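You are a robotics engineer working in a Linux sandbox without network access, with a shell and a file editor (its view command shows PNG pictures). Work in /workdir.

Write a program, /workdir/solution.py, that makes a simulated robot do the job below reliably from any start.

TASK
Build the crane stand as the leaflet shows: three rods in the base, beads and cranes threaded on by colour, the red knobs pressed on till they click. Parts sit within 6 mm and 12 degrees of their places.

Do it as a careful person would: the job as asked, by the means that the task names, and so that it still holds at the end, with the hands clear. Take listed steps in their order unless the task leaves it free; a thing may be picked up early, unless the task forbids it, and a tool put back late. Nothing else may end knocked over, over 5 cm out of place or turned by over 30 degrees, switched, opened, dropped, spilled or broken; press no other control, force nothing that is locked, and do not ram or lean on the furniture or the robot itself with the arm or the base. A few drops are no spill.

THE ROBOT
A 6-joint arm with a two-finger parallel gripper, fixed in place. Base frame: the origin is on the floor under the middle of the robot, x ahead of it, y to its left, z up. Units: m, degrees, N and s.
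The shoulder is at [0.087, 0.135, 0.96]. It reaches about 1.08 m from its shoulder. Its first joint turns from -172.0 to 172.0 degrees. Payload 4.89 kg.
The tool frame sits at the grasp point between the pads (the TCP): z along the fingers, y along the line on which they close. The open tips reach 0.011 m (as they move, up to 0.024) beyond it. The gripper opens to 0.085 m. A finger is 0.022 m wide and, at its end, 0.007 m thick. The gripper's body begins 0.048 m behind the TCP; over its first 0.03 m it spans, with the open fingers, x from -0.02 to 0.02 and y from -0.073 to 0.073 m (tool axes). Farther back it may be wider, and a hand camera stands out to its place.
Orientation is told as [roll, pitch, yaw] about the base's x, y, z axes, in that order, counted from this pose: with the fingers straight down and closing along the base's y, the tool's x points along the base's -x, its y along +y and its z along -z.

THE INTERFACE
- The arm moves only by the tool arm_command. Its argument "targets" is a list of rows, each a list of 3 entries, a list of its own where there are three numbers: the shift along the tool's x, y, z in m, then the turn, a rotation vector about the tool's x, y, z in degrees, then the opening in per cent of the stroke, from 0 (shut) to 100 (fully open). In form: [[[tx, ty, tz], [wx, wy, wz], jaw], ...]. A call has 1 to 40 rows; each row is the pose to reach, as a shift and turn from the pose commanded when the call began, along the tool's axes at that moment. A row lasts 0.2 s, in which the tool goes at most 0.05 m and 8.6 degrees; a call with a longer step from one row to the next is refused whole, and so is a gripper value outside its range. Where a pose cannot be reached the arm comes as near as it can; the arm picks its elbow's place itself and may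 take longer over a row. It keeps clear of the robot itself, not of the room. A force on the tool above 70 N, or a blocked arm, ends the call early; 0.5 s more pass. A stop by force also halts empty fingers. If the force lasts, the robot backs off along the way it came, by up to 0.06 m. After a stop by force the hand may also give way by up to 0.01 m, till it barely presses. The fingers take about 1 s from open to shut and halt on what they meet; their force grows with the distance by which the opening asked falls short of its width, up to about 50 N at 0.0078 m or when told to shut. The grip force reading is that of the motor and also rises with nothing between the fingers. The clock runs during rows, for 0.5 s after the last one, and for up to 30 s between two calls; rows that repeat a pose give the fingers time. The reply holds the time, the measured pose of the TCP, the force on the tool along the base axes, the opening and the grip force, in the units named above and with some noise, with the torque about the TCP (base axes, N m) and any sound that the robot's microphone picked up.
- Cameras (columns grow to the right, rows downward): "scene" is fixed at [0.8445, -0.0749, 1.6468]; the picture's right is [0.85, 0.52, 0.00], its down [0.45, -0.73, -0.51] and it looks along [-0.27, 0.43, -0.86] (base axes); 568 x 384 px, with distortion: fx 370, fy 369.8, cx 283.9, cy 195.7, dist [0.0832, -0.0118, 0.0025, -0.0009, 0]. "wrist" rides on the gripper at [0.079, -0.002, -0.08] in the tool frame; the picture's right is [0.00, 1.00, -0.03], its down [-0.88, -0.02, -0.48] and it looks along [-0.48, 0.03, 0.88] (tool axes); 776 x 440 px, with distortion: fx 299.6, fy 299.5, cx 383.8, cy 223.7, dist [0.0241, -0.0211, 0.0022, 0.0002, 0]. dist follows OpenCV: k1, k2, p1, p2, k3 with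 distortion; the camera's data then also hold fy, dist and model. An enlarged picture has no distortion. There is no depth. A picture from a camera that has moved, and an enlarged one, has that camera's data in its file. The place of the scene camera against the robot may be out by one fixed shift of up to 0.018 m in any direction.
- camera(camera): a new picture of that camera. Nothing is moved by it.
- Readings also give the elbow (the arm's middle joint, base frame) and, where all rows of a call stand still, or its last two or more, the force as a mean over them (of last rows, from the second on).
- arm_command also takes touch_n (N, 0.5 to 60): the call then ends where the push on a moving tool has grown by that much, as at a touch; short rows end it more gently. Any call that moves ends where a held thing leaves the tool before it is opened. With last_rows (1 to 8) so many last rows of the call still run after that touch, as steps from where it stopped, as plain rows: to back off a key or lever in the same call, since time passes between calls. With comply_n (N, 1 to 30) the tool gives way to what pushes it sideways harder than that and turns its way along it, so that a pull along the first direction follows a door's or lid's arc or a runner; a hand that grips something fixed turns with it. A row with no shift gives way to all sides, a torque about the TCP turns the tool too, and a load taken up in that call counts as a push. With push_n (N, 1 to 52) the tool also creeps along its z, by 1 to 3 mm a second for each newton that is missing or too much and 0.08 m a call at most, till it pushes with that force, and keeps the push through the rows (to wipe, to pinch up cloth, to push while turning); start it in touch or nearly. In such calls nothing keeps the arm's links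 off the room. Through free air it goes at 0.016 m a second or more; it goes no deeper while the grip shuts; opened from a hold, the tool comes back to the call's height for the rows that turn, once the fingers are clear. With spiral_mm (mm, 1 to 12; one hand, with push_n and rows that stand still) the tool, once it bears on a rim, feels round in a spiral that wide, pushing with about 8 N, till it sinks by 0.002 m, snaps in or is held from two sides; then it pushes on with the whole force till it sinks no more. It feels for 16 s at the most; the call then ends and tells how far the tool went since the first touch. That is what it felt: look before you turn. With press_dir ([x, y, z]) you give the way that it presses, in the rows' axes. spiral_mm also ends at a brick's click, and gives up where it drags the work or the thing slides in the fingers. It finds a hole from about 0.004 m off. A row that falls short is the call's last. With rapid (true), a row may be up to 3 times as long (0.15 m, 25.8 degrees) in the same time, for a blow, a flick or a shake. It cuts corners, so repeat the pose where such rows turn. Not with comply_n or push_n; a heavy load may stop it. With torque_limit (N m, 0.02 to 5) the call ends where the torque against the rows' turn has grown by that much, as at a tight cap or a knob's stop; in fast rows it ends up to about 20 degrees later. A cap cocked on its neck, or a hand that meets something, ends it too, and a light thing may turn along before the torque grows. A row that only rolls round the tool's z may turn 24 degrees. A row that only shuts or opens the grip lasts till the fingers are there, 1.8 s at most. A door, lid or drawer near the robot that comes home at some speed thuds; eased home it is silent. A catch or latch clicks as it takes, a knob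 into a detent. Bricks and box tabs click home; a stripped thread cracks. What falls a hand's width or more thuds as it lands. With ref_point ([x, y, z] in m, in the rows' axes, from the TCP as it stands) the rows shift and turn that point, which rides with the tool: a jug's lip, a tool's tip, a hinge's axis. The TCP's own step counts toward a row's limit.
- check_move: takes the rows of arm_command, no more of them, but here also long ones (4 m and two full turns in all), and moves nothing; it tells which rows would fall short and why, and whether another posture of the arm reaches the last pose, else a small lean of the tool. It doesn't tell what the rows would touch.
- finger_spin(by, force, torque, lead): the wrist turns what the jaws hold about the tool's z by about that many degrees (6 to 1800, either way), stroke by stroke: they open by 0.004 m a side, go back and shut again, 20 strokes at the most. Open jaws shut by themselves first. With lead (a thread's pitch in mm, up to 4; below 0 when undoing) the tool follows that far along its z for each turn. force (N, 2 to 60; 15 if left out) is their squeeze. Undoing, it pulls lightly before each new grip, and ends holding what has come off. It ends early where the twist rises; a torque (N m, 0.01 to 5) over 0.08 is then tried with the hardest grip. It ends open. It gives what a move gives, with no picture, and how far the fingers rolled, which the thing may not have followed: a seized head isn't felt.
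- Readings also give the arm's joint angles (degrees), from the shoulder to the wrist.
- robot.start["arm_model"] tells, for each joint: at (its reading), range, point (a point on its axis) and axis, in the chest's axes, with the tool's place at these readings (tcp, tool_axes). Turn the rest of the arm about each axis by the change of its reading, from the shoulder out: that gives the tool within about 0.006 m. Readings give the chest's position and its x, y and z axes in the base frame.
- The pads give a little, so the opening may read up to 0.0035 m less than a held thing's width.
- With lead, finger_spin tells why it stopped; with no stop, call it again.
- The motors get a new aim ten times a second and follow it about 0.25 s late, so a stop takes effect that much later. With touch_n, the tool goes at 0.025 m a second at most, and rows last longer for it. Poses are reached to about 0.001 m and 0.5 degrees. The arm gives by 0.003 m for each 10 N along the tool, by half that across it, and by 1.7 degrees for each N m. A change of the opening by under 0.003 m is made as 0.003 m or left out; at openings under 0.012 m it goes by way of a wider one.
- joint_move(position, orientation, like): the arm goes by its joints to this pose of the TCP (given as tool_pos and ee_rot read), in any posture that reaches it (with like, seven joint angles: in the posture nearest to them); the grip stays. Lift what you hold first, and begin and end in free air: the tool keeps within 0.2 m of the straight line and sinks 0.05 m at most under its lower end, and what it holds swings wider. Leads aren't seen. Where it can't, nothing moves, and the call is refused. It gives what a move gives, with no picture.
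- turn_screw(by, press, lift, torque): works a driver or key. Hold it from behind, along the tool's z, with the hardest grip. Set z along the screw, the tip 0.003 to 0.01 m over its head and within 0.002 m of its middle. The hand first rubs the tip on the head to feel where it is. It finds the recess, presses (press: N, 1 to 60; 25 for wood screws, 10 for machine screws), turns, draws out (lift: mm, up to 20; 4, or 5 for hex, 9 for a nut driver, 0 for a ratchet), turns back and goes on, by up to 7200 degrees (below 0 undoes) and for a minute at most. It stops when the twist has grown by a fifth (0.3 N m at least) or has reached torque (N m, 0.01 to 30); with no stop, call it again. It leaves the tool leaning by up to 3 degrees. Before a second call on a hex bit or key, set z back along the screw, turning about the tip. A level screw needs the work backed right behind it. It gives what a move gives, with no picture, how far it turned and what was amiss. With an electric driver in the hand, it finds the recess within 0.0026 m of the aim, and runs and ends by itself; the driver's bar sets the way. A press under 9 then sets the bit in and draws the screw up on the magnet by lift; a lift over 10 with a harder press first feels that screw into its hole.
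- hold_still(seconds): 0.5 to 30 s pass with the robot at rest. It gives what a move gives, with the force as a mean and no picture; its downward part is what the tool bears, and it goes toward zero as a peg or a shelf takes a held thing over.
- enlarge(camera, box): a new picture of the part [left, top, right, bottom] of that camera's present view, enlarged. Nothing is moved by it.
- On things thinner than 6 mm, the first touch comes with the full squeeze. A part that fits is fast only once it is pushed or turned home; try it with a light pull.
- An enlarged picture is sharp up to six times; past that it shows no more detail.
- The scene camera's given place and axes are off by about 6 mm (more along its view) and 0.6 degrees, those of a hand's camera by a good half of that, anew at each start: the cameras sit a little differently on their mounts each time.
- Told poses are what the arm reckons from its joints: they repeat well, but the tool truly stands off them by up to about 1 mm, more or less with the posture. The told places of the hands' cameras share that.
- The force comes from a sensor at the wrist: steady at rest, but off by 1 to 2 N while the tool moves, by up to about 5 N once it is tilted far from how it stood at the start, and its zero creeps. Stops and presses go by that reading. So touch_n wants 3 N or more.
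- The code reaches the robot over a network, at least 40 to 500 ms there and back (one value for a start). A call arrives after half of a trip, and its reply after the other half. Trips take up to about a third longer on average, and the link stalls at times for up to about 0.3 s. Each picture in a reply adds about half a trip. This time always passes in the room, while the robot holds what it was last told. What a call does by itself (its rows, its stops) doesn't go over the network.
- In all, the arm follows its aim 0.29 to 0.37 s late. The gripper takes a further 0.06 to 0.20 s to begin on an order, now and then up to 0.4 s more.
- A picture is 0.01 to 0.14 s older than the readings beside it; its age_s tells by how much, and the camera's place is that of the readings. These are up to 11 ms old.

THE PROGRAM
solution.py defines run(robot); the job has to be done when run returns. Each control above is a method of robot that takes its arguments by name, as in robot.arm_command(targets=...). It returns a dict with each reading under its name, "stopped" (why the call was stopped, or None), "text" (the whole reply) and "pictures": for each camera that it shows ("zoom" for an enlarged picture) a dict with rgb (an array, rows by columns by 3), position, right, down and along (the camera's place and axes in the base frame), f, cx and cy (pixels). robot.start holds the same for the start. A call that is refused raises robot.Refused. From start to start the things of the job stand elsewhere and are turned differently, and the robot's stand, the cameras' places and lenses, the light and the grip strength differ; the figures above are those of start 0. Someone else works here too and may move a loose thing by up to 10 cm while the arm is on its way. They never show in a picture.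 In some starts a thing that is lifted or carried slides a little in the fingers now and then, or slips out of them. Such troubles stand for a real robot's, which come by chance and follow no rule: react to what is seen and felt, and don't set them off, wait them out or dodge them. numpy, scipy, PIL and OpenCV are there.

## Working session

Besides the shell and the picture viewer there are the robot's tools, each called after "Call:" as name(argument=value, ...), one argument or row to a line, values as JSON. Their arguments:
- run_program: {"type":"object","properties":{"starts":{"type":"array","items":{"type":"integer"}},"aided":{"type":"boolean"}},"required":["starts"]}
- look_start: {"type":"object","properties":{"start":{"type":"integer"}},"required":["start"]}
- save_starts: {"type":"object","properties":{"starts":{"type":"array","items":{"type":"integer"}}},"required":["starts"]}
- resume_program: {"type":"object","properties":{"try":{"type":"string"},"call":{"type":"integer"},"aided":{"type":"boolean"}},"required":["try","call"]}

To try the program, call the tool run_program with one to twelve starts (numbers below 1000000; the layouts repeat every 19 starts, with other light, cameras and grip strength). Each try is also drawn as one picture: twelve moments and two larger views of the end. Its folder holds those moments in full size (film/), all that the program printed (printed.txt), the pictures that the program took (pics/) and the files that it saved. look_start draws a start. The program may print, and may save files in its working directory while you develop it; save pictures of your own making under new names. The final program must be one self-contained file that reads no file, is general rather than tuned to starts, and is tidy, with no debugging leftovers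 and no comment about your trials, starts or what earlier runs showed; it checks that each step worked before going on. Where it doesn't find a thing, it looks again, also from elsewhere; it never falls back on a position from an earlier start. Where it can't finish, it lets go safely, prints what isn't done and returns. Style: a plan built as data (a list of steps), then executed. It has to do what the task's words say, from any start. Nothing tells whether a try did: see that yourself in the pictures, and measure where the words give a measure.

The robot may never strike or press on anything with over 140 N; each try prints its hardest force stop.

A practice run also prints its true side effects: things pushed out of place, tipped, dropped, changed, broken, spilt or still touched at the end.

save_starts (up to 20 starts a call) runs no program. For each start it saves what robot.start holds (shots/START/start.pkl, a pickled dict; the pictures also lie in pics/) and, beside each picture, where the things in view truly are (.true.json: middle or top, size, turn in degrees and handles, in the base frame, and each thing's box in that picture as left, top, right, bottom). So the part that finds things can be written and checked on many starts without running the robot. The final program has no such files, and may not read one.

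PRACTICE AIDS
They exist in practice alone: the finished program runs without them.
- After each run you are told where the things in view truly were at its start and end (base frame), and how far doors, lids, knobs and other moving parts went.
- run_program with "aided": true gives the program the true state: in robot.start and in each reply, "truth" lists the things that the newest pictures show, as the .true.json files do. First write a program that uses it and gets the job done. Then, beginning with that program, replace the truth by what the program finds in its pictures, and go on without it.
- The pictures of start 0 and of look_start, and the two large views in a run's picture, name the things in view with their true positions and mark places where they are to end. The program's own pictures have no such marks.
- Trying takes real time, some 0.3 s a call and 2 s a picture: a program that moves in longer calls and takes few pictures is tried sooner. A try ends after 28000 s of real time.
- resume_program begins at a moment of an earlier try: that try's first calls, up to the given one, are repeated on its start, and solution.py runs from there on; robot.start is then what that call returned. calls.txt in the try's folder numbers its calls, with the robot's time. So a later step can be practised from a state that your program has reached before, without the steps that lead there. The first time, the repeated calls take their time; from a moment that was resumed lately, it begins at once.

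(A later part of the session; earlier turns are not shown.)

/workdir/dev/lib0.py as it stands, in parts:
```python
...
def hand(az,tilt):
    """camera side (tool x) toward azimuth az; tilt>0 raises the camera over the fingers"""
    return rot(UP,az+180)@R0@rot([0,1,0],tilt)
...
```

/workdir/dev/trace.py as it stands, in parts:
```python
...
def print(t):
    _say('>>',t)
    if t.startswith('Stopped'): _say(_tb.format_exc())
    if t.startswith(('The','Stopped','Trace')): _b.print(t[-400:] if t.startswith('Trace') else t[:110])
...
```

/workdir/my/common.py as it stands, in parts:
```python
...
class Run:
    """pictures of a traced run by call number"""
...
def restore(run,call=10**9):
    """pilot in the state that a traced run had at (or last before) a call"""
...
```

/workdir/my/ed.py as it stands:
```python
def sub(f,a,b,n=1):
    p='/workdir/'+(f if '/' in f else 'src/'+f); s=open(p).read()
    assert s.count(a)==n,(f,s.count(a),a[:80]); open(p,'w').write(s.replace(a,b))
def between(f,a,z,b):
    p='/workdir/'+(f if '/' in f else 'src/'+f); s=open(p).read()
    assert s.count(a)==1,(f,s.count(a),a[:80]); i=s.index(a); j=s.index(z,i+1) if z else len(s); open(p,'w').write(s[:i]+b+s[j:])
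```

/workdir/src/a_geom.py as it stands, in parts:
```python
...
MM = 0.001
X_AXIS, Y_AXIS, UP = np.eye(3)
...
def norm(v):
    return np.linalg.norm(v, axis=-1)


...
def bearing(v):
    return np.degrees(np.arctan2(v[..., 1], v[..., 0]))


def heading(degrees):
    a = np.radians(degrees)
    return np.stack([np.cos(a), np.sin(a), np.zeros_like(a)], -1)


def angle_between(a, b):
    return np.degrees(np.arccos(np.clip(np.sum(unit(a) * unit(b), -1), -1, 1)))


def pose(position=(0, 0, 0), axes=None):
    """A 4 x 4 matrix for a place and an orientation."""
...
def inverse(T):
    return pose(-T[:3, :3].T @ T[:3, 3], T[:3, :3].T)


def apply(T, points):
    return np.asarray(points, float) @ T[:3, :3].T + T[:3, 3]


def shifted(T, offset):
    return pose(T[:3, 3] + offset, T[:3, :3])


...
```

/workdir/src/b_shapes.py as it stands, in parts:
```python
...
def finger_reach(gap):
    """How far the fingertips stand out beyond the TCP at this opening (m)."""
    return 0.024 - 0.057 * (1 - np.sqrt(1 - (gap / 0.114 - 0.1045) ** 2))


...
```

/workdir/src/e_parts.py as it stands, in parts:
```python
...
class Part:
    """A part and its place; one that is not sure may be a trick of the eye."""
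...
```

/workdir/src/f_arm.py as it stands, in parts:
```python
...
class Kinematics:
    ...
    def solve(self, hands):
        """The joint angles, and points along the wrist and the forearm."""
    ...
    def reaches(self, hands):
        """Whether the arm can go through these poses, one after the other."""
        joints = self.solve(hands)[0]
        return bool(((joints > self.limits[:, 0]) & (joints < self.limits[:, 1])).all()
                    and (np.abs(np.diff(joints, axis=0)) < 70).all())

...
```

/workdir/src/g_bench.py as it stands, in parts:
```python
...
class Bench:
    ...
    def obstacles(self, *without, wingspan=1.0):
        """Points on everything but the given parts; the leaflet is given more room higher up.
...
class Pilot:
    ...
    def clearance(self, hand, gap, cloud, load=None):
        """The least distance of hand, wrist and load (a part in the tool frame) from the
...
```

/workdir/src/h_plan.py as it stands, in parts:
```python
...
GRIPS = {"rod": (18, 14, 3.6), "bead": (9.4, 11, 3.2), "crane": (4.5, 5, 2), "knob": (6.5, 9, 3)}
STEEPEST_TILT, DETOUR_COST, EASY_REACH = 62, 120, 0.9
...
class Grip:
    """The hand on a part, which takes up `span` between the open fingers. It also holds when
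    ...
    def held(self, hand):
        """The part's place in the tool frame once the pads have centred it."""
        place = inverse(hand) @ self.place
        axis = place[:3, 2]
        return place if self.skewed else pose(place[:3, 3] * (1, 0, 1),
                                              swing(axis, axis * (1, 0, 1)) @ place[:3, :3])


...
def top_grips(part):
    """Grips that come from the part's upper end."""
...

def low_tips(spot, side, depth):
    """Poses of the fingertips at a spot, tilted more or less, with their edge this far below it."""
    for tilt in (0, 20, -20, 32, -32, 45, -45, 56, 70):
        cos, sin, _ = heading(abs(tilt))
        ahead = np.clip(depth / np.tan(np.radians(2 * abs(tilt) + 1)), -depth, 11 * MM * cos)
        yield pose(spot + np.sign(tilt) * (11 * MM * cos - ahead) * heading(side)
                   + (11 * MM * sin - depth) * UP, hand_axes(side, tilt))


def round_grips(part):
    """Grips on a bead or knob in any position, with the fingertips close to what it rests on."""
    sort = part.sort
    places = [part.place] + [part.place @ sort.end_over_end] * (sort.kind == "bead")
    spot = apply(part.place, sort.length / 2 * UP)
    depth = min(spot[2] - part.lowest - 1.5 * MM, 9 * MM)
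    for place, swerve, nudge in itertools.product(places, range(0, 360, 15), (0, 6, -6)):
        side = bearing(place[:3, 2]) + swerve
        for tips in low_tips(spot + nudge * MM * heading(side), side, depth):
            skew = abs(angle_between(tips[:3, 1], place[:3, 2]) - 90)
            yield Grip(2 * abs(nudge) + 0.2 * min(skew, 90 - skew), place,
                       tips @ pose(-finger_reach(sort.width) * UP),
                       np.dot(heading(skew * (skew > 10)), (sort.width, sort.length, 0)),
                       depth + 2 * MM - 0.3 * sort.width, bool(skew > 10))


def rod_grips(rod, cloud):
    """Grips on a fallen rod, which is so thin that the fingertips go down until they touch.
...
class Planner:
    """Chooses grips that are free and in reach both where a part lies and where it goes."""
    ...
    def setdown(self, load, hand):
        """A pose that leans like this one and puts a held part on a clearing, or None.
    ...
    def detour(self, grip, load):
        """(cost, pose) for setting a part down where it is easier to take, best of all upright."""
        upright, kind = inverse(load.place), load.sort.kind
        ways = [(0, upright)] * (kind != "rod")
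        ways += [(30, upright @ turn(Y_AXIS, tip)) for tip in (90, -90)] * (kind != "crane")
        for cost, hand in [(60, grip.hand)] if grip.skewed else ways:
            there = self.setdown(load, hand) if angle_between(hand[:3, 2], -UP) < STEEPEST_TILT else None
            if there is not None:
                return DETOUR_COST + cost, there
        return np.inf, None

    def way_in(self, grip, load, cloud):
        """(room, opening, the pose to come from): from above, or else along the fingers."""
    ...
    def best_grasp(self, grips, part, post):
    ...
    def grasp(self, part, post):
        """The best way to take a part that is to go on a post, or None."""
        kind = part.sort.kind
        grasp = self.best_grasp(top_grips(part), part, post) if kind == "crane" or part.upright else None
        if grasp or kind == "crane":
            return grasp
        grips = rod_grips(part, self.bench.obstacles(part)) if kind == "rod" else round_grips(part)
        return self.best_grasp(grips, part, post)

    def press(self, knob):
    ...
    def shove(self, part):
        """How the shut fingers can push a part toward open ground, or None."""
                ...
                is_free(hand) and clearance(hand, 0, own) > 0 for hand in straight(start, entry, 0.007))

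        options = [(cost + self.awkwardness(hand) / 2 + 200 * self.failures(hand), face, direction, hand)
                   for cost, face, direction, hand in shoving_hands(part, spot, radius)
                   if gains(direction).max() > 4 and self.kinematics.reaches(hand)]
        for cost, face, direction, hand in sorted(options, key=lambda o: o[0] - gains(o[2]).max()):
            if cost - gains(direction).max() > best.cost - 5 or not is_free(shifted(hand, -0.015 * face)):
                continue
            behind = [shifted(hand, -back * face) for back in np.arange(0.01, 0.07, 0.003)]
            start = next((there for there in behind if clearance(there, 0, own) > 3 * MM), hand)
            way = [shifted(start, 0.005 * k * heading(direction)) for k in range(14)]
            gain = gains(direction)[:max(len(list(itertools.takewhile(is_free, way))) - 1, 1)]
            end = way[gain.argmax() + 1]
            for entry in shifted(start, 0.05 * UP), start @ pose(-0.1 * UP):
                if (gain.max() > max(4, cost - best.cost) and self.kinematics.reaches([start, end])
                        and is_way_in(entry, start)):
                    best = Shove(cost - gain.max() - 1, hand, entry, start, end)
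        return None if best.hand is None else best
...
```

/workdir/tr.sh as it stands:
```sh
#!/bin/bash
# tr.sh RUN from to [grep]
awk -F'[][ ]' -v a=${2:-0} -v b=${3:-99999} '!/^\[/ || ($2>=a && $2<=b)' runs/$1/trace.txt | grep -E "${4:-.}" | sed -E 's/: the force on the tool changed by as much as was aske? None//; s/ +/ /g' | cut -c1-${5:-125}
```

```bash
cd /workdir && cat src/e_parts.py
```

```text
# ---------------------------------------------------------------- finding parts

GOOD_FIT, FAIR_FIT, CLEAR_EVIDENCE = 0.55, 0.4, 95
# A part's patch of colour: its height, its size and how far its middle may lie from the
# part's (mm), and the least share of it that has to show.
PATCHES = {"rod": (3, 30, 36, 0.02), "bead": (10, 5, 3, 0.15), "knob": (10, 5, 3, 0.15),
           "crane": (19, 14, 12, 0.2), "ring": (12, 9, 0, 0.2), "peg": (6, 1.5, 0, 0.2)}


def leans_of(kind, shape):
    """The ways in which a part may lie, the straightest first; a rod may lean on something."""
    if kind == "crane":
        downs = np.unique(np.round(ConvexHull(shape.vertices).equations[:, :3], 3), axis=0)
        return [pose(axes=swing(down, -UP)) for down in downs[np.argsort(downs[:, 2])]]
    angles = {"rod": (91, 99, 85, 77, 69), "bead": (90,), "knob": (90,)}
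    return [turn(Y_AXIS, angle) for angle in angles.get(kind, ())]


class Sort:
    """One sort of part: its shape, its colour and the ways in which it can rest."""

    def __init__(self, kind, scale, colour=None):
        self.kind, self.scale, self.name = kind, scale, f"{colour} {kind}" if colour else kind
        self.hue = {"rod": BRASS_HUE, "knob": CRANE_HUES["red"]}.get(kind, CRANE_HUES.get(colour))
        self.shape = Shape(crane_mesh() if kind == "crane" else lathe(PROFILES[kind]), scale)
        self.length, self.width = LENGTH[kind] * MM * scale, GRIP_WIDTH[kind] * MM * scale
        self.skin = self.shape.surface(3 * MM)
        yaws = np.array([turn(UP, yaw) for yaw in range(0, 360, {"crane": 10, "rod": 2}.get(kind, 30))])
        self.rests = [yaws @ self.rested(lean) for lean in leans_of(kind, self.shape)]
        self.end_over_end = pose(self.length * UP) @ turn(X_AXIS, 180)

    def rested(self, lean):
        """The part over the origin: a rod with its middle there, others with their underside."""
        middle, lowest = apply(lean, self.skin).mean(0), apply(lean, self.shape.vertices)[:, 2].min()
        return shifted(lean, -np.r_[middle[:2], middle[2] - 3 * MM if self.kind == "rod" else lowest])

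    def looks(self, picture, near):
        """How much each pixel looks like such a part, 0 to 1."""
        if self.kind in ("crane", "knob"):
            return picture.likeness(self.hue)
        window = min(int(4 * self.width * picture.pixels_per_metre(near)) | 3, 151)
        if self.kind == "rod":
            warmth = np.log(picture.smooth + 8) @ np.float32([0.5, 0.5, -1])
            disc = cv2.getStructuringElement(cv2.MORPH_ELLIPSE, (window, window))
            return ramp(cv2.morphologyEx(warmth, cv2.MORPH_TOPHAT, disc), 0.1, 0.42)
        around = cv2.medianBlur(np.ascontiguousarray(picture.rgb), window) / picture.cast
        red, green, blue = cv2.split(np.log((picture.smooth + 8) / (around + 8)))
        warmer = (red + green) / 2 - blue
        if self.kind == "bead":
            return (ramp(np.abs(blue) + np.maximum(-warmer, 0), 0.07, 0.3) * ramp(green, -0.7, -0.4)
                    * ramp(picture.hsv[1], 0.42, 0.3))
        return ramp(red, 0.05, 0.3) * ramp(warmer, 0.06, 0.26)


@dataclass(eq=False)
class Part:
    """A part and its place; one that is not sure may be a trick of the eye."""
    sort: Sort
    place: np.ndarray
    sure: bool = True

    @property
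    def middle(self):
        return apply(self.place, self.sort.length / 2 * UP)

    @property
    def lowest(self):
        return apply(self.place, self.sort.shape.vertices)[:, 2].min()

    @property
    def upright(self):
        return self.place[2, 2] > 0.98

    def lookalikes(self):
        """The places in which the part would look much the same."""
        sort = self.sort
        if sort.kind == "rod" and not self.upright:
            return [self.place @ way @ pose(slide * MM * UP) for way in (pose(), sort.end_over_end)
                    for slide in range(-18, 19, 6)]
        if sort.kind == "knob":
            ways = [pose(), *np.split(sort.rests[0], 2)[0]]
            return [pose(self.middle, way[:3, :3]) @ pose(-sort.length / 2 * UP) for way in ways]
        return [self.place] + [self.place @ turn(UP, 180)] * (sort.kind == "crane")


def without_ridges(votes, reach):
    """A map in which spots stay, while lines and areas that run on for this many cells fade."""
    steps = np.round(reach * heading(np.arange(0.0, 180, 15))[:, :2])
    ridges = [np.minimum(ndimage.shift(votes, s, order=0), ndimage.shift(votes, -s, order=0))
              for s in steps]
    return votes - 0.8 * np.max(ridges, 0)


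def apparent_area(picture, clouds):
    pixels = picture.project(clouds)
    pixels -= pixels.mean(1, keepdims=True)
    return np.sqrt(np.abs(np.linalg.det(pixels.transpose(0, 2, 1) @ pixels)))


def settle(sort, matches, guess, reaches=(5, 3, 2, 2)):
    """Fits a part near a guessed place; an upright one is taken to stand nearly straight."""
    shift_sd, turn_sd = 6 * MM, (6, 6, 10)
    if Part(sort, guess).upright:
        turn_sd = {"crane": (2, 2, 10), "rod": (1, 1, 0)}.get(sort.kind, (0.1, 0.1, 0))
        shift_sd = np.multiply(shift_sd, (1, 1, sort.kind != "rod"))
    return refine(matches, guess, shift_sd, turn_sd, reaches, pose(Part(sort, guess).middle))


class Finder:
    """Looks for parts of one sort within a radius round a point on the table. Nothing is
    sought where screens (shape, place) cover the pictures; props may hide some of a part."""

    def __init__(self, sort, pictures, centre, radius, screens, props):
        self.sort, self.centre, self.radius = sort, centre, radius
        self.pictures = [picture.coarse(centre, 1.3) for picture in pictures]
        self.matches = [Match(sort.shape, p, sort.hue, screens + props) for p in self.pictures]
        self.looks = [sort.looks(picture, centre) for picture in self.pictures]
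        for (image, picture), screen in itertools.product(zip(self.looks, self.pictures), screens):
            image[picture.silhouette(*screen) > 0] = -0.01

    def lit(self, points, images=None):
        """How far the pictures that show each point agree that it looks like the part."""
        values, seen = seen_from_above(self.pictures, images or self.looks, points)
        seen = seen * (values >= 0)
        return ((np.sqrt(np.abs(values)) * seen).sum(0) / np.maximum(seen.sum(0), 2)) ** 2

    def standing_guesses(self):
        """Likely places of standing rods and beads, told by their shafts and their bores."""
        sort, step = self.sort, 1.5 * MM
        grid = level_grid(self.centre, self.radius, step)
        if sort.kind == "rod":
            wide = [cv2.dilate(image, np.ones((3, 3))) for image in self.looks]
            votes = np.mean([self.lit(grid + share * sort.length * UP, wide)
                             for share in np.linspace(0.15, 0.95, 7)], 0)
            return [[pose(grid[at])] for at in peaks(votes, 12 * MM / step, 0.25, 8)]
        if sort.kind == "bead":
            bores = [picture.dark_spots(self.centre, 9 * MM) for picture in self.pictures]
            rises = np.arange(-12, 10, 3.5) * MM
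            votes = [self.lit(grid + (sort.length + rise) * UP, bores) for rise in rises]
            return [[pose(grid[at] + rises[np.argmax(votes, 0)[at]] * UP)]
                    for at in peaks(np.max(votes, 0), 14 * MM / step, 0.08, 20)]
        return []

    def resting_guesses(self, rises, fallen):
        """Groups of likely places of parts, told by patches of their colour on these levels."""
        sort, big = self.sort, self.sort.kind in ("rod", "crane")
        if sort.kind == "rod" and not fallen:
            return
        step = (4 if sort.kind == "crane" else 1.5) * MM
        grid = level_grid(self.centre, self.radius, step) + np.reshape(rises, (-1, 1, 1, 1)) * UP
        height, blur, stray, floor = PATCHES[sort.kind]
        lit = self.lit(grid + height * MM * UP).astype(np.float32)
        votes = [cv2.GaussianBlur(level, (0, 0), blur * MM / step) for level in lit]
        best, levels = np.max(votes, 0), np.argmax(votes, 0)
        if sort.kind != "rod":
            best = without_ridges(best, 4.5 * blur * MM / step)
        for at in peaks(best, 3 * blur * MM / step, floor, 8 if big else 16):
            peak = grid[levels[at]][at]
            near = (norm((grid - peak)[..., :2]) <= stray * MM) * (lit + 0.01)
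            likeliest = np.argsort(-near, axis=None)[:min(120, np.count_nonzero(near))]
            leans = sort.rests if fallen else sort.rests[:5 * big]
            yield [pose(peak)] * (not big) + [
                self.best_filled(half, grid.reshape(-1, 3)[likeliest])
                for rests in leans for half in np.split(rests, 2)]

    def best_filled(self, rests, spots):
        """The rest and spot at which the part's colour fills most of its shape."""
        skin = self.sort.skin[::len(self.sort.skin) // 50 + 1]
        clouds = np.einsum("nij,kj->nki", rests[:, :3, :3], skin) + rests[:, None, :3, 3]
        fill = self.lit(clouds[:, None] + spots[:, None]).mean(-1)
        fill *= sum(apparent_area(p, clouds + spots[0]) for p in self.pictures)[:, None] ** 0.25
        which, spot = np.unravel_index(np.argmax(fill), fill.shape)
        return shifted(rests[which], spots[spot])

    def home_in(self, guess):
        """Fits a part whose place is guessed only roughly."""
        sort, upright = self.sort, Part(self.sort, guess).upright
        if sort.kind == "crane" and not upright:
            return settle(sort, self.matches, guess, (14, 10, 7, 5, 3, 2))
        reach = np.array([6, 6, 0 if sort.kind == "rod" and upright else 10]) * MM
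        return settle(sort, self.matches, scan(self.matches, guess, reach, 1.5 * MM))

    def tell_apart(self, place, matches):
        """The clearest fit, by edges and colour, among the places that look like this one."""
        sort, weight = self.sort, 600 if self.sort.kind == "rod" else 0
        axis = np.linspace(0.02, 0.98, 28)[:, None] * sort.length * UP
        return max((settle(sort, matches, way) for way in Part(sort, place).lookalikes()),
                   key=lambda fit: fit.evidence + weight * self.lit(apply(fit.place, axis)).mean())

    def find(self, expected, rises=(0,), fallen=False):
        """Fits of the parts, the clearest first; the expected ones are tried in any case."""
        sort, fits, distinct = self.sort, [], []
        for group in itertools.chain(([part.place] for part in expected), self.standing_guesses(),
                                     self.resting_guesses(rises, fallen)):
            fit = max(map(self.home_in, group), key=lambda fit: fit.evidence)
            if fit.score > FAIR_FIT and fallen:
                fit = self.tell_apart(fit.place, self.matches)
            fill = self.lit(apply(fit.place, sort.skin)).mean()
            if fit.score > GOOD_FIT and (sort.kind != "bead" or fill > 0.25):
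                fits.append(fit)
        for fit in sorted(fits, key=lambda fit: -fit.evidence):
            if not any(overlap(Part(sort, fit.place), Part(sort, other.place)) for other in distinct):
                distinct.append(fit)
        return distinct


def overlap(a, b):
    """Whether two sightings are too close together to be two parts; rods may cross."""
    offset = (b.middle - a.middle) @ a.place[:3, :3]
    crossed = a.sort.kind == "rod" and abs(a.place[:3, 2] @ b.place[:3, 2]) < 0.9
    return (abs(offset[2]) < 0.8 * a.sort.length and not crossed
            and norm(offset[:2]) < max(0.9 * a.sort.width, 9 * MM))


def measure_part(part, pictures, screens, props):
    """The exact fit of a part that is expected in these close pictures, or None."""
    sort, foot = part.sort, np.r_[part.middle[:2], part.lowest]
    finder = Finder(sort, pictures, foot, 0.06 if sort.kind == "crane" else 0.03, screens, props)
    fits = [fit for fit in finder.find([part], fallen=not part.upright or sort.kind == "knob")
            if norm(Part(sort, fit.place).middle - part.middle) < max(0.016, sort.length / 6)]
    if not fits:
        return None
    sharp = [Match(sort.shape, p.coarse(part.middle, 3.5), sort.hue, screens + props) for p in pictures]
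    fit = reconcile(sharp, finder.tell_apart(fits[0].place, sharp))
    if sort.kind == "rod" and part.upright:
        to_tip = pose(sort.length * UP)
        tip = measure_tip(fit.place @ to_tip, 14, pictures, (2 * MM, 2 * MM, 12 * MM))
        fit = Fit(tip.place @ inverse(to_tip), tip.score, tip.worst)
    if sort.kind == "knob" and fit.place[:3, 2] @ part.place[:3, 2] < -0.5:
        fit.place = fit.place @ sort.end_over_end
    return fit if fit.worst > FAIR_FIT else None


def find_bore(knob, picture):
    """Turns a knob end over end if the end in view calls for it; False if no end is in view."""
    facing = unit(picture.eye - knob.middle) @ knob.place[:3, 2]
    face = knob.place @ pose((facing > 0) * knob.sort.length * UP)
    bore, rim = (apply(face, radius * MM * heading(np.arange(0.0, 360, 20))) for radius in (1.4, 4.8))
    red = sample(picture.likeness(knob.sort.hue, printed=True), picture.project(rim))
    if abs(facing) < 0.58 or (red * picture.shows(rim)).mean() < 0.6:
        return False
    bore, rim = (sample(picture.smooth[..., 0], picture.project(ring)) for ring in (bore, rim))
    if (np.percentile(bore, 20) < 0.75 * np.median(rim)) == (facing > 0):
        knob.place = knob.place @ knob.sort.end_over_end
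    return True


def measure_tip(guess, length_mm, pictures, reach):
    """The fit of a rod's upper end."""
    return measure_shape(Shape(rod_end_mesh(length_mm)), BRASS_HUE, guess, pictures, reach)


def measure_shape(shape, hue, guess, pictures, reach):
    """The fit of a shape whose place is known within a box, and its orientation nearly."""
    rough, sharp = ([Match(shape, picture.coarse(guess[:3, 3], detail), hue) for picture in pictures]
                    for detail in (1.6, 4))
    return reconcile(sharp, refine(sharp, scan(rough, guess, reach, 0.7 * MM),
                                   np.minimum(reach, 2 * MM) / 2, (0.5, 0.5, 0), (4, 3, 2)))


def fit_held_rod(rod, picture):
    """The fit of a held rod's foot, which may have swung along the pads (x)."""
    foot, at = Shape(rod_foot_mesh(), rod.sort.scale), rod.place[:3, 3]
    rough, sharp = ([Match(foot, picture.coarse(at, detail), BRASS_HUE)] for detail in (2, 8))
    guess = scan(rough, rod.place, np.array([25, 1.5, 0]) * MM, 0.5 * MM)
    return refine(sharp, guess, np.array([2, 2, 15]) * MM, 0, (5, 3, 2, 2),
                  pose(at, swing(UP, at - picture.eye)))


def fit_held_piece(piece, picture):
    """The fit of a short held part, which may have slid along its axis (z) or spun about it."""
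    sort, spin = piece.sort, 4 * (piece.sort.kind == "crane")
    rough, sharp = ([Match(sort.shape, picture.coarse(piece.middle, detail), sort.hue)]
                    for detail in (1.6, 4))

    def fitted(guess):
        for matches in (rough, sharp):
            fit = refine(matches, guess, np.array([0.05, 0.05, 0.3]) * MM, (0.1, 0.1, spin), (4, 3, 2))
            guess = fit.place
        return fit

    kept = fitted(piece.place)
    slid = max((fitted(scan(rough, piece.place @ turn(UP, twist), (0, 0, 14 * MM), MM))
                for twist in {-5 * spin, 0, 5 * spin}), key=lambda fit: fit.score)
    return slid if slid.score > kept.score + 0.08 else kept


def fit_in_hand(load, picture):
    """The place of a held part in the tool frame. One picture tells little of a distance,
    so the part is moved along the line of sight only if it has clearly slid."""
    axis, is_rod = load.place[:3, 2], load.sort.kind == "rod"
    frame = pose(gripped_point(load)) @ turn(Y_AXIS, np.degrees(np.arctan2(axis[0], axis[2])))
    picture, held = picture.in_frame(picture.hand @ frame), inverse(frame) @ load.place
    fit = (fit_held_rod if is_rod else fit_held_piece)(Part(load.sort, held), picture)
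    if fit.score < FAIR_FIT:
        return load.place
    ray, shift = unit(apply(fit.place, 0.015 * UP) - picture.eye), (fit.place - held)[:3, 3]
    slid = norm(np.cross(shift, ray)) > 1.5 * MM or norm(shift) > 9 * MM
    place = frame @ (fit.place if slid else shifted(fit.place, -(shift @ ray) * ray))
    return swung_to(load, place[:3, 3]) if is_rod else place


def gripped_point(load):
    """The point of a held part's axis that lies between the pads."""
    end, axis = load.place[:3, 3], load.place[:3, 2]
    return end + axis * ((0.016 * UP - end) @ axis)


def swung_to(rod, foot):
    """The place of a held rod once its foot is known to be at this point."""
    return pose(foot, swing(rod.place[:3, 2], gripped_point(rod) - foot) @ rod.place[:3, :3])
```

```bash
cd /workdir/my && export OMP_NUM_THREADS=1 && cat > t2045.py <<'E'
from common import *
R=Run('040_start2045')
for i in list(range(168,178))+list(range(186,194)):
    n,k,e=R.L[i]
    if 'tool_pos' in e:
        at=R.state[i+1][0]
        print(i+1,len(k.get('targets',[])),apply(at,finger_reach(0)*UP)*1000,at[:3,2],at[:3,1],e.get('force'),e.get('stopped') or '')
for c in (166,183):
    p=restore('040_start2045',c); B=p.bench; pl=Planner(p)
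    part=[q for q in B.loose if q.sort.name=='red crane'][0]
    print(part.place, B.table, part.lowest, part.middle, norm((part.middle-p.kinematics.hub)[:2]), bearing(part.middle-p.kinematics.hub))
    G=list(top_grips(part)); ok=[g for g in G if p.kinematics.reaches(g.hand)]
    print(len(G),len(ok))
    cloud=B.obstacles(part)
    for g in ok[:40]:
        load=Part(part.sort,g.held(g.hand)); r=pl.way_in(g,load,cloud)
        print('%.0f'%g.cost,g.hand[:3,2],p.kinematics.solve(g.hand)[0][0].round(),'room %.1f'%(r[0]*1000), 'own %.1f'%(1000*p.clearance(g.hand,g.span+.005,apply(g.place,part.sort.skin))))
E
python t2045.py
```

```text
170 2 [531.2  878.74 860.79] [-0.19  0.55 -0.81] [-0.95 -0.32  0.  ] [0.7, 1.2, 0.6] 
171 20 [485.57 954.96 806.02] [ 0.42  0.52 -0.74] [-0.47 -0.58 -0.67] [0.9, 1.7, 1.1] 
172 17 [485.57 954.76 756.32] [ 0.42  0.52 -0.74] [-0.47 -0.58 -0.67] [0.7, 1.5, 1.7] 
173 26 [508.75 894.08 755.72] [ 0.42  0.52 -0.74] [-0.47 -0.58 -0.67] [0.3, 1.7, 1.2] 
174 11 [485.55 954.74 756.9 ] [ 0.42  0.52 -0.74] [-0.47 -0.58 -0.67] [0.6, 1.7, 1.5] 
175 7 [485.65 954.84 805.1 ] [ 0.42  0.52 -0.74] [-0.47 -0.58 -0.67] [0.7, 2.2, 0.9] 
176 2 [485.65 954.84 805.4 ] [ 0.42  0.52 -0.74] [-0.47 -0.58 -0.67] [0.5, 1.8, 0.8] 
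177 37 [383.13 878.27 993.36] [ 0.37  0.16 -0.91] [-0.4   0.91 -0.  ] [-0.2, 0.6, 0.6] 
187 2 [513.84 895.09 870.29] [ 0.09  0.4  -0.91] [-0.98  0.21 -0.  ] [0.6, 1.4, 0.5] 
188 11 [494.03 950.98 807.9 ] [ 0.49  0.46 -0.74] [-0.69  0.73  0.  ] [0.6, 1.1, 1.2] 
189 17 [494.02 950.48 758.2 ] [ 0.49  0.46 -0.74] [-0.68  0.73  0.  ] [0.6, 1.3, 1.1] 
190 27 [508.62 887.38 758.1 ] [ 0.49  0.46 -0.74] [-0.68  0.73  0.  ] [0.5, 1.4, 1.3] 
191 11 [493.45 950.05 758.8 ] [ 0.49  0.45 -0.74] [-0.68  0.73  0.  ] [0.8, 1.4, 0.9] 
192 7 [493.72 950.38 807.4 ] [ 0.49  0.46 -0.74] [-0.68  0.73  0.  ] [0.7, 1.1, 1.1] 
193 2 [493.62 950.48 807.6 ] [ 0.49  0.46 -0.74] [-0.68  0.73  0.  ] [0.6, 1.0, 1.2] 
194 7 [458.97 858.88 932.54] [ 0.27  0.3  -0.91] [-0.75  0.66  0.  ] [0.3, 0.7, 0.3] 
[[ 0.59  0.71  0.39  0.51]
 [-0.81  0.51  0.28  0.93]
 [-0.   -0.48  0.87  0.75]
 [ 0.    0.    0.    1.  ]] 0.7467840261895017 0.7475769267161835 [0.52 0.93 0.76] 1.0384813402533266 63.78742305575318
216 0
[[-0.55 -0.5   0.68  0.52]
 [ 0.68 -0.73  0.01  0.93]
 [ 0.49  0.46  0.74  0.75]
 [ 0.    0.    0.    1.  ]] 0.7467840261895017 0.7464810764115783 [0.53 0.93 0.76] 1.0359646897994281 63.28248232392915
216 0
```

```bash
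cd /workdir && ./tr.sh 040_start2047 396 690 "stroke|>>|STEP|take|!|inplace (red|green|orange|yellow).*(-?[0-9]{2,3}|[5-9])\.[0-9 ]*\]$" 130 | cut -c1-130
```

```text
[403 171s] take cost 41 tilt 32 skew 0 open 26.8 in [ 0. 0. 29.] q [-10. 63. 48. 95. 62. 59.]
[407 171s] taken gap 16.70 width 16.81
[409 172s] ! stopped in row 19: the held thing left the tool; the commanded pose is thud [ 0.5 0.7 -0.7] [739.4 467. 890.9]
[416 178s] >> put the knob (left): it slipped out of the fingers
[432 186s] take cost 32 tilt 32 skew 0 open 26.8 in [ 0. 0. 29.] q [17. 67. 38. 83. 67. 43.]
[436 190s] taken gap 16.70 width 16.81
[441 191s] inplace green crane False 0.44/0.40 [1.52 0.83 0.65] [ 2.14 -1.3 -139.06]
[451 192s] inplace green crane False 0.42/0.39 [ 0.02 -1. 0.79] [ 1.81 -1.29 -139.4 ]
[463 193s] inplace green crane True 0.68/0.58 [-0.99 -1.14 0.74] [-0.04 -0.8 40.15]
[474 193s] STEP press the knob (left)
[482 194s] ! snap [-0.9 0.3 14.1] [627.3 470.4 929.8]
[484 194s] STEP put the knob (middle)
[493 199s] take cost 30 tilt -32 skew 0 open 26.8 in [ 0. 0. 29.] q [-13. 47. 93. 158. 64. -52.]
[497 199s] taken gap 16.70 width 16.81
[503 200s] inplace orange crane True 0.71/0.69 [-1.48 -1.35 -0.82] [ 0.13 0.25 27.61]
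[510 200s] STEP press the knob (middle)
[518 200s] ! snap [-1. 0.6 15.7] [659.8 363.7 929.6]
[520 200s] STEP put the knob (right)
[537 208s] take cost 31 tilt -32 skew 0 open 26.8 in [ 0. 0. 30.] q [ -8. 40. 105. 159. 61. -63.]
[541 208s] taken gap 16.70 width 16.81
[554 209s] STEP press the knob (right)
[563 210s] ! snap [-0.7 0.3 17.2] [693.5 255.8 929.5]
[565 210s] STEP straighten the cranes
[573 213s] stroke purple crane 76.6 (57, array([ -1., 27., 97., 125., 70., 4.]))
[584 217s] stroke green crane -40.8 (42, array([ 38., 48., 60., 103., 109., 14.]))
[595 217s] inplace green crane True 0.72/0.72 [-1.79 -2.68 0.92] [ 0.38 -0.58 -37.52]
[595 220s] stroke orange crane -26.5 (36, array([ 29., 47., 58., 92., 105., 42.]))
[605 221s] inplace orange crane True 0.70/0.70 [-1.03 -2.71 0.4 ] [ 0.07 -0.72 -22.05]
[605 223s] stroke blue crane -6.1 (28, array([ -7., 33., 122., 179., 51., -144.]))
[616 227s] stroke purple crane 14.8 (32, array([ 4., 43., 64., 91., 79., -57.]))
[626 230s] stroke red crane -5.9 (28, array([ 18., 37., 117., 193., 65., 62.]))
[636 231s] inplace green crane True 0.70/0.67 [-2.05 -1.26 1.06] [ 0.44 -0.59 -11.24]
[636 231s] inplace red crane True 0.77/0.76 [-1.61 -1.09 -0.35] [ 0.39 -0.5 -11. ]
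[636 234s] stroke green crane 7.7 (29, array([ 39., 35., 85., 130., 108., -27.]))
[646 234s] inplace green crane True 0.74/0.74 [-1.9 -2.16 0.68] [ 0.29 -0.7 7.28]
[646 237s] stroke red crane 5.1 (28, array([ 46., 44., 95., 161., 131., -31.]))
[648 237s] >> straighten the cranes: the cranes are still askew
[656 238s] inplace green crane True 0.72/0.71 [-1.53 -2.3 0.65] [ 0.57 -0.72 7.25]
[656 238s] inplace red crane True 0.68/0.67 [-1.58 -1.36 -0.75] [ 0.45 -0.48 6.78]
[656 240s] stroke green crane -6.8 (29, array([ 23., 28., 101., 145., 79., -124.]))
[666 241s] inplace green crane True 0.71/0.70 [-1.5 -1.28 0.81] [ 0.42 -0.72 -9.32]
[666 244s] stroke blue crane 5.1 (28, array([ 25., 38., 115., 187., 120., -54.]))
[676 247s] stroke purple crane -6.6 (29, array([ 18., 47., 59., 90., 103., 51.]))
[686 250s] >> The crane stand is built.
```

```bash
cd /workdir && cp -r src /tmp/src_v10 && sed -n 1,121p src/a_geom.py | grep -n -A8 "^class\|def hand_axes\|^\"\"\"" | head -70; cd my && export OMP_NUM_THREADS=1 && python - <<'E'
from ed import *
sub('h_plan.py','''def low_tips(spot, side, depth):
    """Poses of the fingertips at a spot, tilted more or less, with their edge this far below it."""
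    for tilt in (0, 20, -20, 32, -32, 45, -45, 56, 70):
''','''def low_tips(spot, side, depth, tilts=(0, 20, -20, 32, -32, 45, -45, 56, 70)):
    """Poses of the fingertips at a spot, tilted more or less, with their edge this far below it."""
    for tilt in tilts:
''')
sub('h_plan.py','''def round_grips(part):
''','''def side_grips(crane):
    """Grips on a crane's tube that come in flat over the wings."""
    sort, depth = crane.sort, GRIPS["crane"][0] * MM
    for side in range(0, 360, 15):
        for tips in low_tips((sort.length - depth) * UP, side, depth, (55, -55, 67, -67, 78, -78, 89, -89)):
            yield Grip(0.3 * angle_between(tips[:3, 2], -UP), crane.place,
                       crane.place @ tips @ pose(-finger_reach(sort.width) * UP), sort.width, 3 * MM)


def round_grips(part):
''')
sub('h_plan.py','''        for cost, hand in [(60, grip.hand)] if grip.skewed else ways:
            there = self.setdown(load, hand) if angle_between(hand[:3, 2], -UP) < STEEPEST_TILT else None
''','''        ways = [way for way in ways if not grip.skewed and angle_between(way[1][:3, 2], -UP) < STEEPEST_TILT]
        for cost, hand in ways + [(60, grip.hand)]:
            there = self.setdown(load, hand)
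''')
sub('h_plan.py','''        if grasp or kind == "crane":
            return grasp
        grips = rod_grips(part, self.bench.obstacles(part)) if kind == "rod" else round_grips(part)
        return self.best_grasp(grips, part, post)
''','''        others = (rod_grips(part, self.bench.obstacles(part)) if kind == "rod"
                  else side_grips(part) if kind == "crane" else round_grips(part))
        return grasp or self.best_grasp(others, part, post)
''')
E
cat > t2045.py <<'E'
from common import *
for c in (166,183):
    p=restore('040_start2045',c); B=p.bench; pl=Planner(p)
    part=[q for q in B.loose if q.sort.name=='red crane'][0]
    t=time.time(); g=pl.grasp(part,0)
    print(g and (g.cost,g.grip.hand[:3,2],angle_between(g.grip.hand[:3,2],-part.place[:3,2]),g.aside is not None),time.time()-t)
rng=np.random.default_rng(0); s=part.sort
print([round(float(angle_between(r[0][:3,2],UP))) for r in s.rests])
ext=B.extent
for rad in (0.9,0.95,1.0,1.04,1.07,1.1):
    out=''
    for i in range(24):
        rest=s.rests[rng.integers(1,7)][rng.integers(36)]
        part.place=shifted(rest,np.r_[(rad*heading(63))[:2],B.table]); B.extent=np.vstack([ext,part.middle])
        g=pl.grasp(part,0)
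        out+='-' if not g else ('s' if angle_between(g.grip.hand[:3,2],-part.place[:3,2])>50 else 't').upper() if g.aside is not None else ('s' if angle_between(g.grip.hand[:3,2],-part.place[:3,2])>50 else 't')
    print(rad,out)
E
python t2045.py
```

```text
1:"""Builds the crane stand that the leaflet shows.
2-
3-The wrist camera finds the base and the parts and reads the cranes' colours off
4-the leaflet. The job is then written down as a list of steps, and each step is
5-carried out and checked before the next one begins.
6:"""
7-import itertools
8-from contextlib import suppress
9-from dataclasses import dataclass
10-from functools import cached_property, lru_cache
11-
12-import cv2
13-import numpy as np
14-from scipy import ndimage
--
24:class Setback(Exception):
25-    """An attempt went wrong in a way that a new attempt may put right."""
26-
27-
28:class Slipped(Setback):
29-    """The held part has left the fingers."""
30-
31-
32:class CannotFinish(Exception):
33-    """The job cannot be carried on."""
34-
35-
36-# ---------------------------------------------------------------- geometry
37-
38-def norm(v):
39-    return np.linalg.norm(v, axis=-1)
40-
--
117:def hand_axes(camera_side, tilt=0.0):
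118-    """Fingers down, camera toward a bearing; a positive tilt lifts the camera."""
119-    return (turn(UP, camera_side) @ turn(X_AXIS, 180) @ turn(Y_AXIS, tilt))[:3, :3]
120-
121-
None 0.19409871101379395
None 0.25443315505981445
[0, 25, 25, 30, 30, 50, 50, 50, 50, 54, 54, 65, 65, 135, 135, 162, 162]
0.9 tttttttttttttttstttttttt
0.95 tttttttttttttttTSTSTttTS
1.0 tsssttttStttSSSs-tSttttt
1.04 tStttSttttttttStssttsstt
1.07 st--tStt-t-ttStttsSsts-t
1.1 ------t-t------t-----t--
```

```bash
cd /workdir/my && export OMP_NUM_THREADS=1 && cat > t2.py <<'E'
from common import *
for c in (166,183):
    p=restore('040_start2045',c); B=p.bench; pl=Planner(p)
    part=[q for q in B.loose if q.sort.name=='red crane'][0]
    print(p.kinematics.hub,p.kinematics.hand,p.kinematics.limits.T)
    G=list(side_grips(part)); ok=[g for g in G if p.kinematics.reaches(g.hand)]
    print(len(G),len(ok))
    cloud=B.obstacles(part)
    for g in ok[:24]:
        load=Part(part.sort,g.held(g.hand)); r=pl.way_in(g,load,cloud)
        loc=inverse(part.place)@g.hand
        print('%.0f'%(g.cost/.3),round(bearing(-loc[:3,2])),g.hand[:3,2],p.kinematics.solve(g.hand)[0][0].round(),'room %.1f'%(r[0]*1000), 'own %.1f'%(1000*p.clearance(g.hand,g.span+.005,apply(g.place,part.sort.skin))),'cl %.1f'%(1000*p.clearance(g.hand,g.span+.005,cloud)))
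E
python t2.py
```

```text
[0.06 0.   0.96] 0.2420800114896217 [[-165.  -90.   18.    0.   25. -170.]
 [ 165.  107.  150.  235.  155.  170.]]
192 15
78 -90 [ 0.61  0.44 -0.66] [  61.   85.   22.  153.  108. -163.] room 0.0 own 0.0 cl 25.3
89 -90 [ 0.7   0.51 -0.5 ] [  62.   88.   24.  170.  112. -167.] room 0.0 own 0.0 cl -13.6
78 -75 [ 0.44  0.63 -0.64] [  56.   80.   34.  165.   91. -170.] room 0.0 own 0.0 cl 15.7
89 -75 [ 0.52  0.7  -0.48] [  57.   83.   37.  181.   93. -170.] room 0.0 own 0.0 cl -33.9
78 -90 [ 0.61  0.44 -0.66] [ 61.  85.  22. 153. 108.  17.] room 0.0 own 0.0 cl 7.7
89 -90 [ 0.7   0.51 -0.5 ] [ 62.  88.  24. 170. 112.  13.] room 0.0 own -15.3 cl -15.3
67 -75 [ 0.34  0.54 -0.77] [ 56.  81.  24. 145.  89.  10.] room 0.0 own 0.0 cl 25.9
78 -75 [ 0.44  0.63 -0.64] [ 56.  80.  34. 165.  91.  10.] room 0.0 own 0.0 cl 2.9
89 -75 [ 0.52  0.7  -0.48] [ 57.  83.  37. 181.  93.  10.] room 0.0 own -19.9 cl -33.9
67 -60 [ 0.14  0.67 -0.73] [ 52.  81.  28. 148.  72.   1.] room 0.0 own 0.0 cl 17.6
78 -60 [ 0.23  0.77 -0.59] [ 52.  80.  37. 168.  73.   4.] room 0.0 own -4.9 cl -4.9
89 -60 [ 0.31  0.84 -0.43] [ 52.  83.  38. 185.  74.   8.] room 0.0 own -27.0 cl -27.0
67 -45 [-0.08  0.75 -0.66] [ 48.  85.  21. 144.  56.  -9.] room 0.0 own 0.0 cl -19.7
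78 -45 [ 0.    0.86 -0.52] [ 48.  85.  30. 165.  55.  -1.] room 0.0 own -15.0 cl -29.9
89 -45 [ 0.08  0.93 -0.36] [ 48.  89.  30. 183.  56.   6.] room 0.0 own -36.0 cl -52.2
[0.06 0.   0.96] 0.2420800114896217 [[-165.  -90.   18.    0.   25. -170.]
 [ 165.  107.  150.  235.  155.  170.]]
192 24
67 75 [ 0.31  0.49 -0.82] [ 55.  82.  21. 138.  88.  35.] room 0.0 own 0.0 cl 26.4
78 75 [ 0.47  0.52 -0.72] [ 57.  80.  31. 155.  96.  37.] room 0.0 own 0.0 cl 15.3
89 75 [ 0.61  0.53 -0.59] [ 59.  82.  32. 168. 104.  36.] room 0.0 own -6.4 cl -10.6
67 90 [ 0.19  0.67 -0.71] [ 51.  79.  32. 153.  74.  28.] room 0.0 own 0.0 cl 12.1
78 90 [ 0.34  0.72 -0.61] [ 53.  79.  39. 170.  81.  31.] room 0.0 own 0.0 cl 0.9
89 90 [ 0.48  0.73 -0.48] [ 55.  82.  40. 183.  88.  33.] room 0.0 own -19.3 cl -19.3
67 105 [ 0.05  0.81 -0.58] [ 48.  82.  32. 162.  59.  22.] room 0.0 own 0.1 cl -30.8
78 105 [ 0.19  0.86 -0.47] [ 49.  83.  37. 179.  65.  28.] room 0.0 own -15.8 cl -47.0
89 105 [ 0.33  0.89 -0.33] [ 51.  86.  37. 193.  72.  33.] room 0.0 own -37.7 cl -49.9
67 120 [-0.12  0.89 -0.43] [ 45.  91.  20. 163.  44.  17.] room 0.0 own -16.6 cl -32.1
78 120 [ 0.01  0.95 -0.31] [ 46.  93.  23. 182.  49.  27.] room 0.0 own -42.5 cl -51.7
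89 120 [ 0.14  0.98 -0.17] [ 47.  98.  19. 195.  56.  35.] room 0.0 own -85.0 cl -85.0
67 75 [ 0.31  0.49 -0.82] [  55.   82.   21.  138.   88. -145.] room 0.0 own 0.0 cl 26.4
78 75 [ 0.47  0.52 -0.72] [  57.   80.   31.  155.   96. -143.] room 0.0 own 0.0 cl 21.0
89 75 [ 0.61  0.53 -0.59] [  59.   82.   32.  168.  104. -144.] room 0.0 own 0.0 cl -10.6
67 90 [ 0.19  0.67 -0.71] [  51.   79.   32.  153.   74. -152.] room 0.0 own 0.0 cl 12.1
78 90 [ 0.34  0.72 -0.61] [  53.   79.   39.  170.   81. -149.] room 0.0 own 0.0 cl 10.9
89 90 [ 0.48  0.73 -0.48] [  55.   82.   40.  183.   88. -147.] room 0.0 own 0.0 cl -16.8
67 105 [ 0.05  0.81 -0.58] [  48.   82.   32.  162.   59. -158.] room 0.0 own 0.1 cl -30.8
78 105 [ 0.19  0.86 -0.47] [  49.   83.   37.  179.   65. -152.] room 0.0 own -3.1 cl -47.0
89 105 [ 0.33  0.89 -0.33] [  51.   86.   37.  193.   72. -147.] room 0.0 own -37.7 cl -49.9
67 120 [-0.12  0.89 -0.43] [  45.   91.   20.  163.   44. -163.] room 0.0 own -7.9 cl -32.1
78 120 [ 0.01  0.95 -0.31] [  46.   93.   23.  182.   49. -153.] room 0.0 own -42.5 cl -51.7
89 120 [ 0.14  0.98 -0.17] [  47.   98.   19.  195.   56. -145.] room 0.0 own -85.0 cl -85.0
```

```bash
cd /workdir/my && export OMP_NUM_THREADS=1 && python - <<'E'
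from ed import *
sub('h_plan.py','''            behind = [shifted(hand, -back * face) for back in np.arange(0.01, 0.07, 0.003)]
''','''            behind = [shifted(hand, -0.01 * face - back * heading(direction))
                      for back in np.arange(0, 0.07, 0.003)]
''')
E
cat > t2.py <<'E'
from common import *
for c in (166,183):
    p=restore('040_start2045',c); B=p.bench; pl=Planner(p)
    part=[q for q in B.loose if q.sort.name=='red crane'][0]
    for k in range(3):
        s=pl.shove(part)
        if not s: print(None); break
        f=lambda h:(apply(h,finger_reach(0)*UP)-part.middle)*1000
        print('%.0f'%s.cost,s.hand[:3,2],s.hand[:3,1],'start',f(s.start),'hand',f(s.hand),'end',f(s.end)); pl.tried.append(s.hand)
E
python t2.py
```

```text
-8 [ 0.42  0.52 -0.74] [-0.47 -0.58 -0.67] start [-31.09  25.17  -8.13] hand [ 0.    0.   -8.13] end [ 19.43 -15.73  -8.13]
-4 [ 0.42  0.52 -0.74] [-0.78  0.63  0.  ] start [ 69.57 -20.8   -5.78] hand [-3.39 -4.18 -5.78] end [  5.37 -10.63  -5.78]
192 [ 0.42  0.52 -0.74] [-0.47 -0.58 -0.67] start [-31.09  25.17  -8.13] hand [ 0.    0.   -8.13] end [ 19.43 -15.73  -8.13]
-12 [ 0.46  0.48 -0.74] [-0.72  0.69  0.  ] start [-37.41  36.12  -6.81] hand [ 0.    0.   -6.81] end [ 9.35 -9.03 -6.81]
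188 [ 0.46  0.48 -0.74] [-0.72  0.69  0.  ] start [-37.41  36.12  -6.81] hand [ 0.    0.   -6.81] end [ 9.35 -9.03 -6.81]
388 [ 0.46  0.48 -0.74] [-0.72  0.69  0.  ] start [-37.41  36.12  -6.81] hand [ 0.    0.   -6.81] end [ 9.35 -9.03 -6.81]
```

```bash
cd /workdir/my && export OMP_NUM_THREADS=1 && python - <<'E'
from ed import *
sub('h_plan.py','''            behind = [shifted(hand, -0.01 * face - back * heading(direction))
                      for back in np.arange(0, 0.07, 0.003)]
''','''            run_up = heading(direction) if part.sort.kind == "crane" else face
            behind = [shifted(hand, -back * run_up) for back in np.arange(0.01, 0.08, 0.003)]
''')
between('h_plan.py','def side_grips(crane):','def round_grips','''def side_grips(crane):
    """Grips on a crane's tube that come in flat; shallow ones stay clear of the neck and the tail."""
    sort, depth = crane.sort, GRIPS["crane"][0] * MM
    for side, short in itertools.product(range(0, 360, 15), (0, 2.5)):
        for tips in low_tips((sort.length - depth) * UP, side, depth, (55, -55, 67, -67, 78, -78, 89, -89)):
            yield Grip(0.3 * angle_between(tips[:3, 2], -UP) + 10 * short, crane.place,
                       crane.place @ tips @ pose(-(finger_reach(sort.width) + short * MM) * UP),
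                       sort.width, 3 * MM)


''')
E
python t2045.py
```

```text
(np.float64(254.65295052448414), array([ 0.61,  0.44, -0.66]), np.float64(78.0), True) 0.518519401550293
(np.float64(263.0172068779504), array([ 0.19,  0.67, -0.71]), np.float64(67.0), True) 0.9512004852294922
[0, 25, 25, 30, 30, 50, 50, 50, 50, 54, 54, 65, 65, 135, 135, 162, 162]
0.9 tttttttttttttttstttttttt
0.95 tttttttttttttttTSTSTttTS
1.0 tsssttttStttSSSs-tSttttt
1.04 tStttSttttttttStssttsstt
1.07 stS-tStt-tSttStttsSsts-t
1.1 ----S-t-tS-----t-----t--
```

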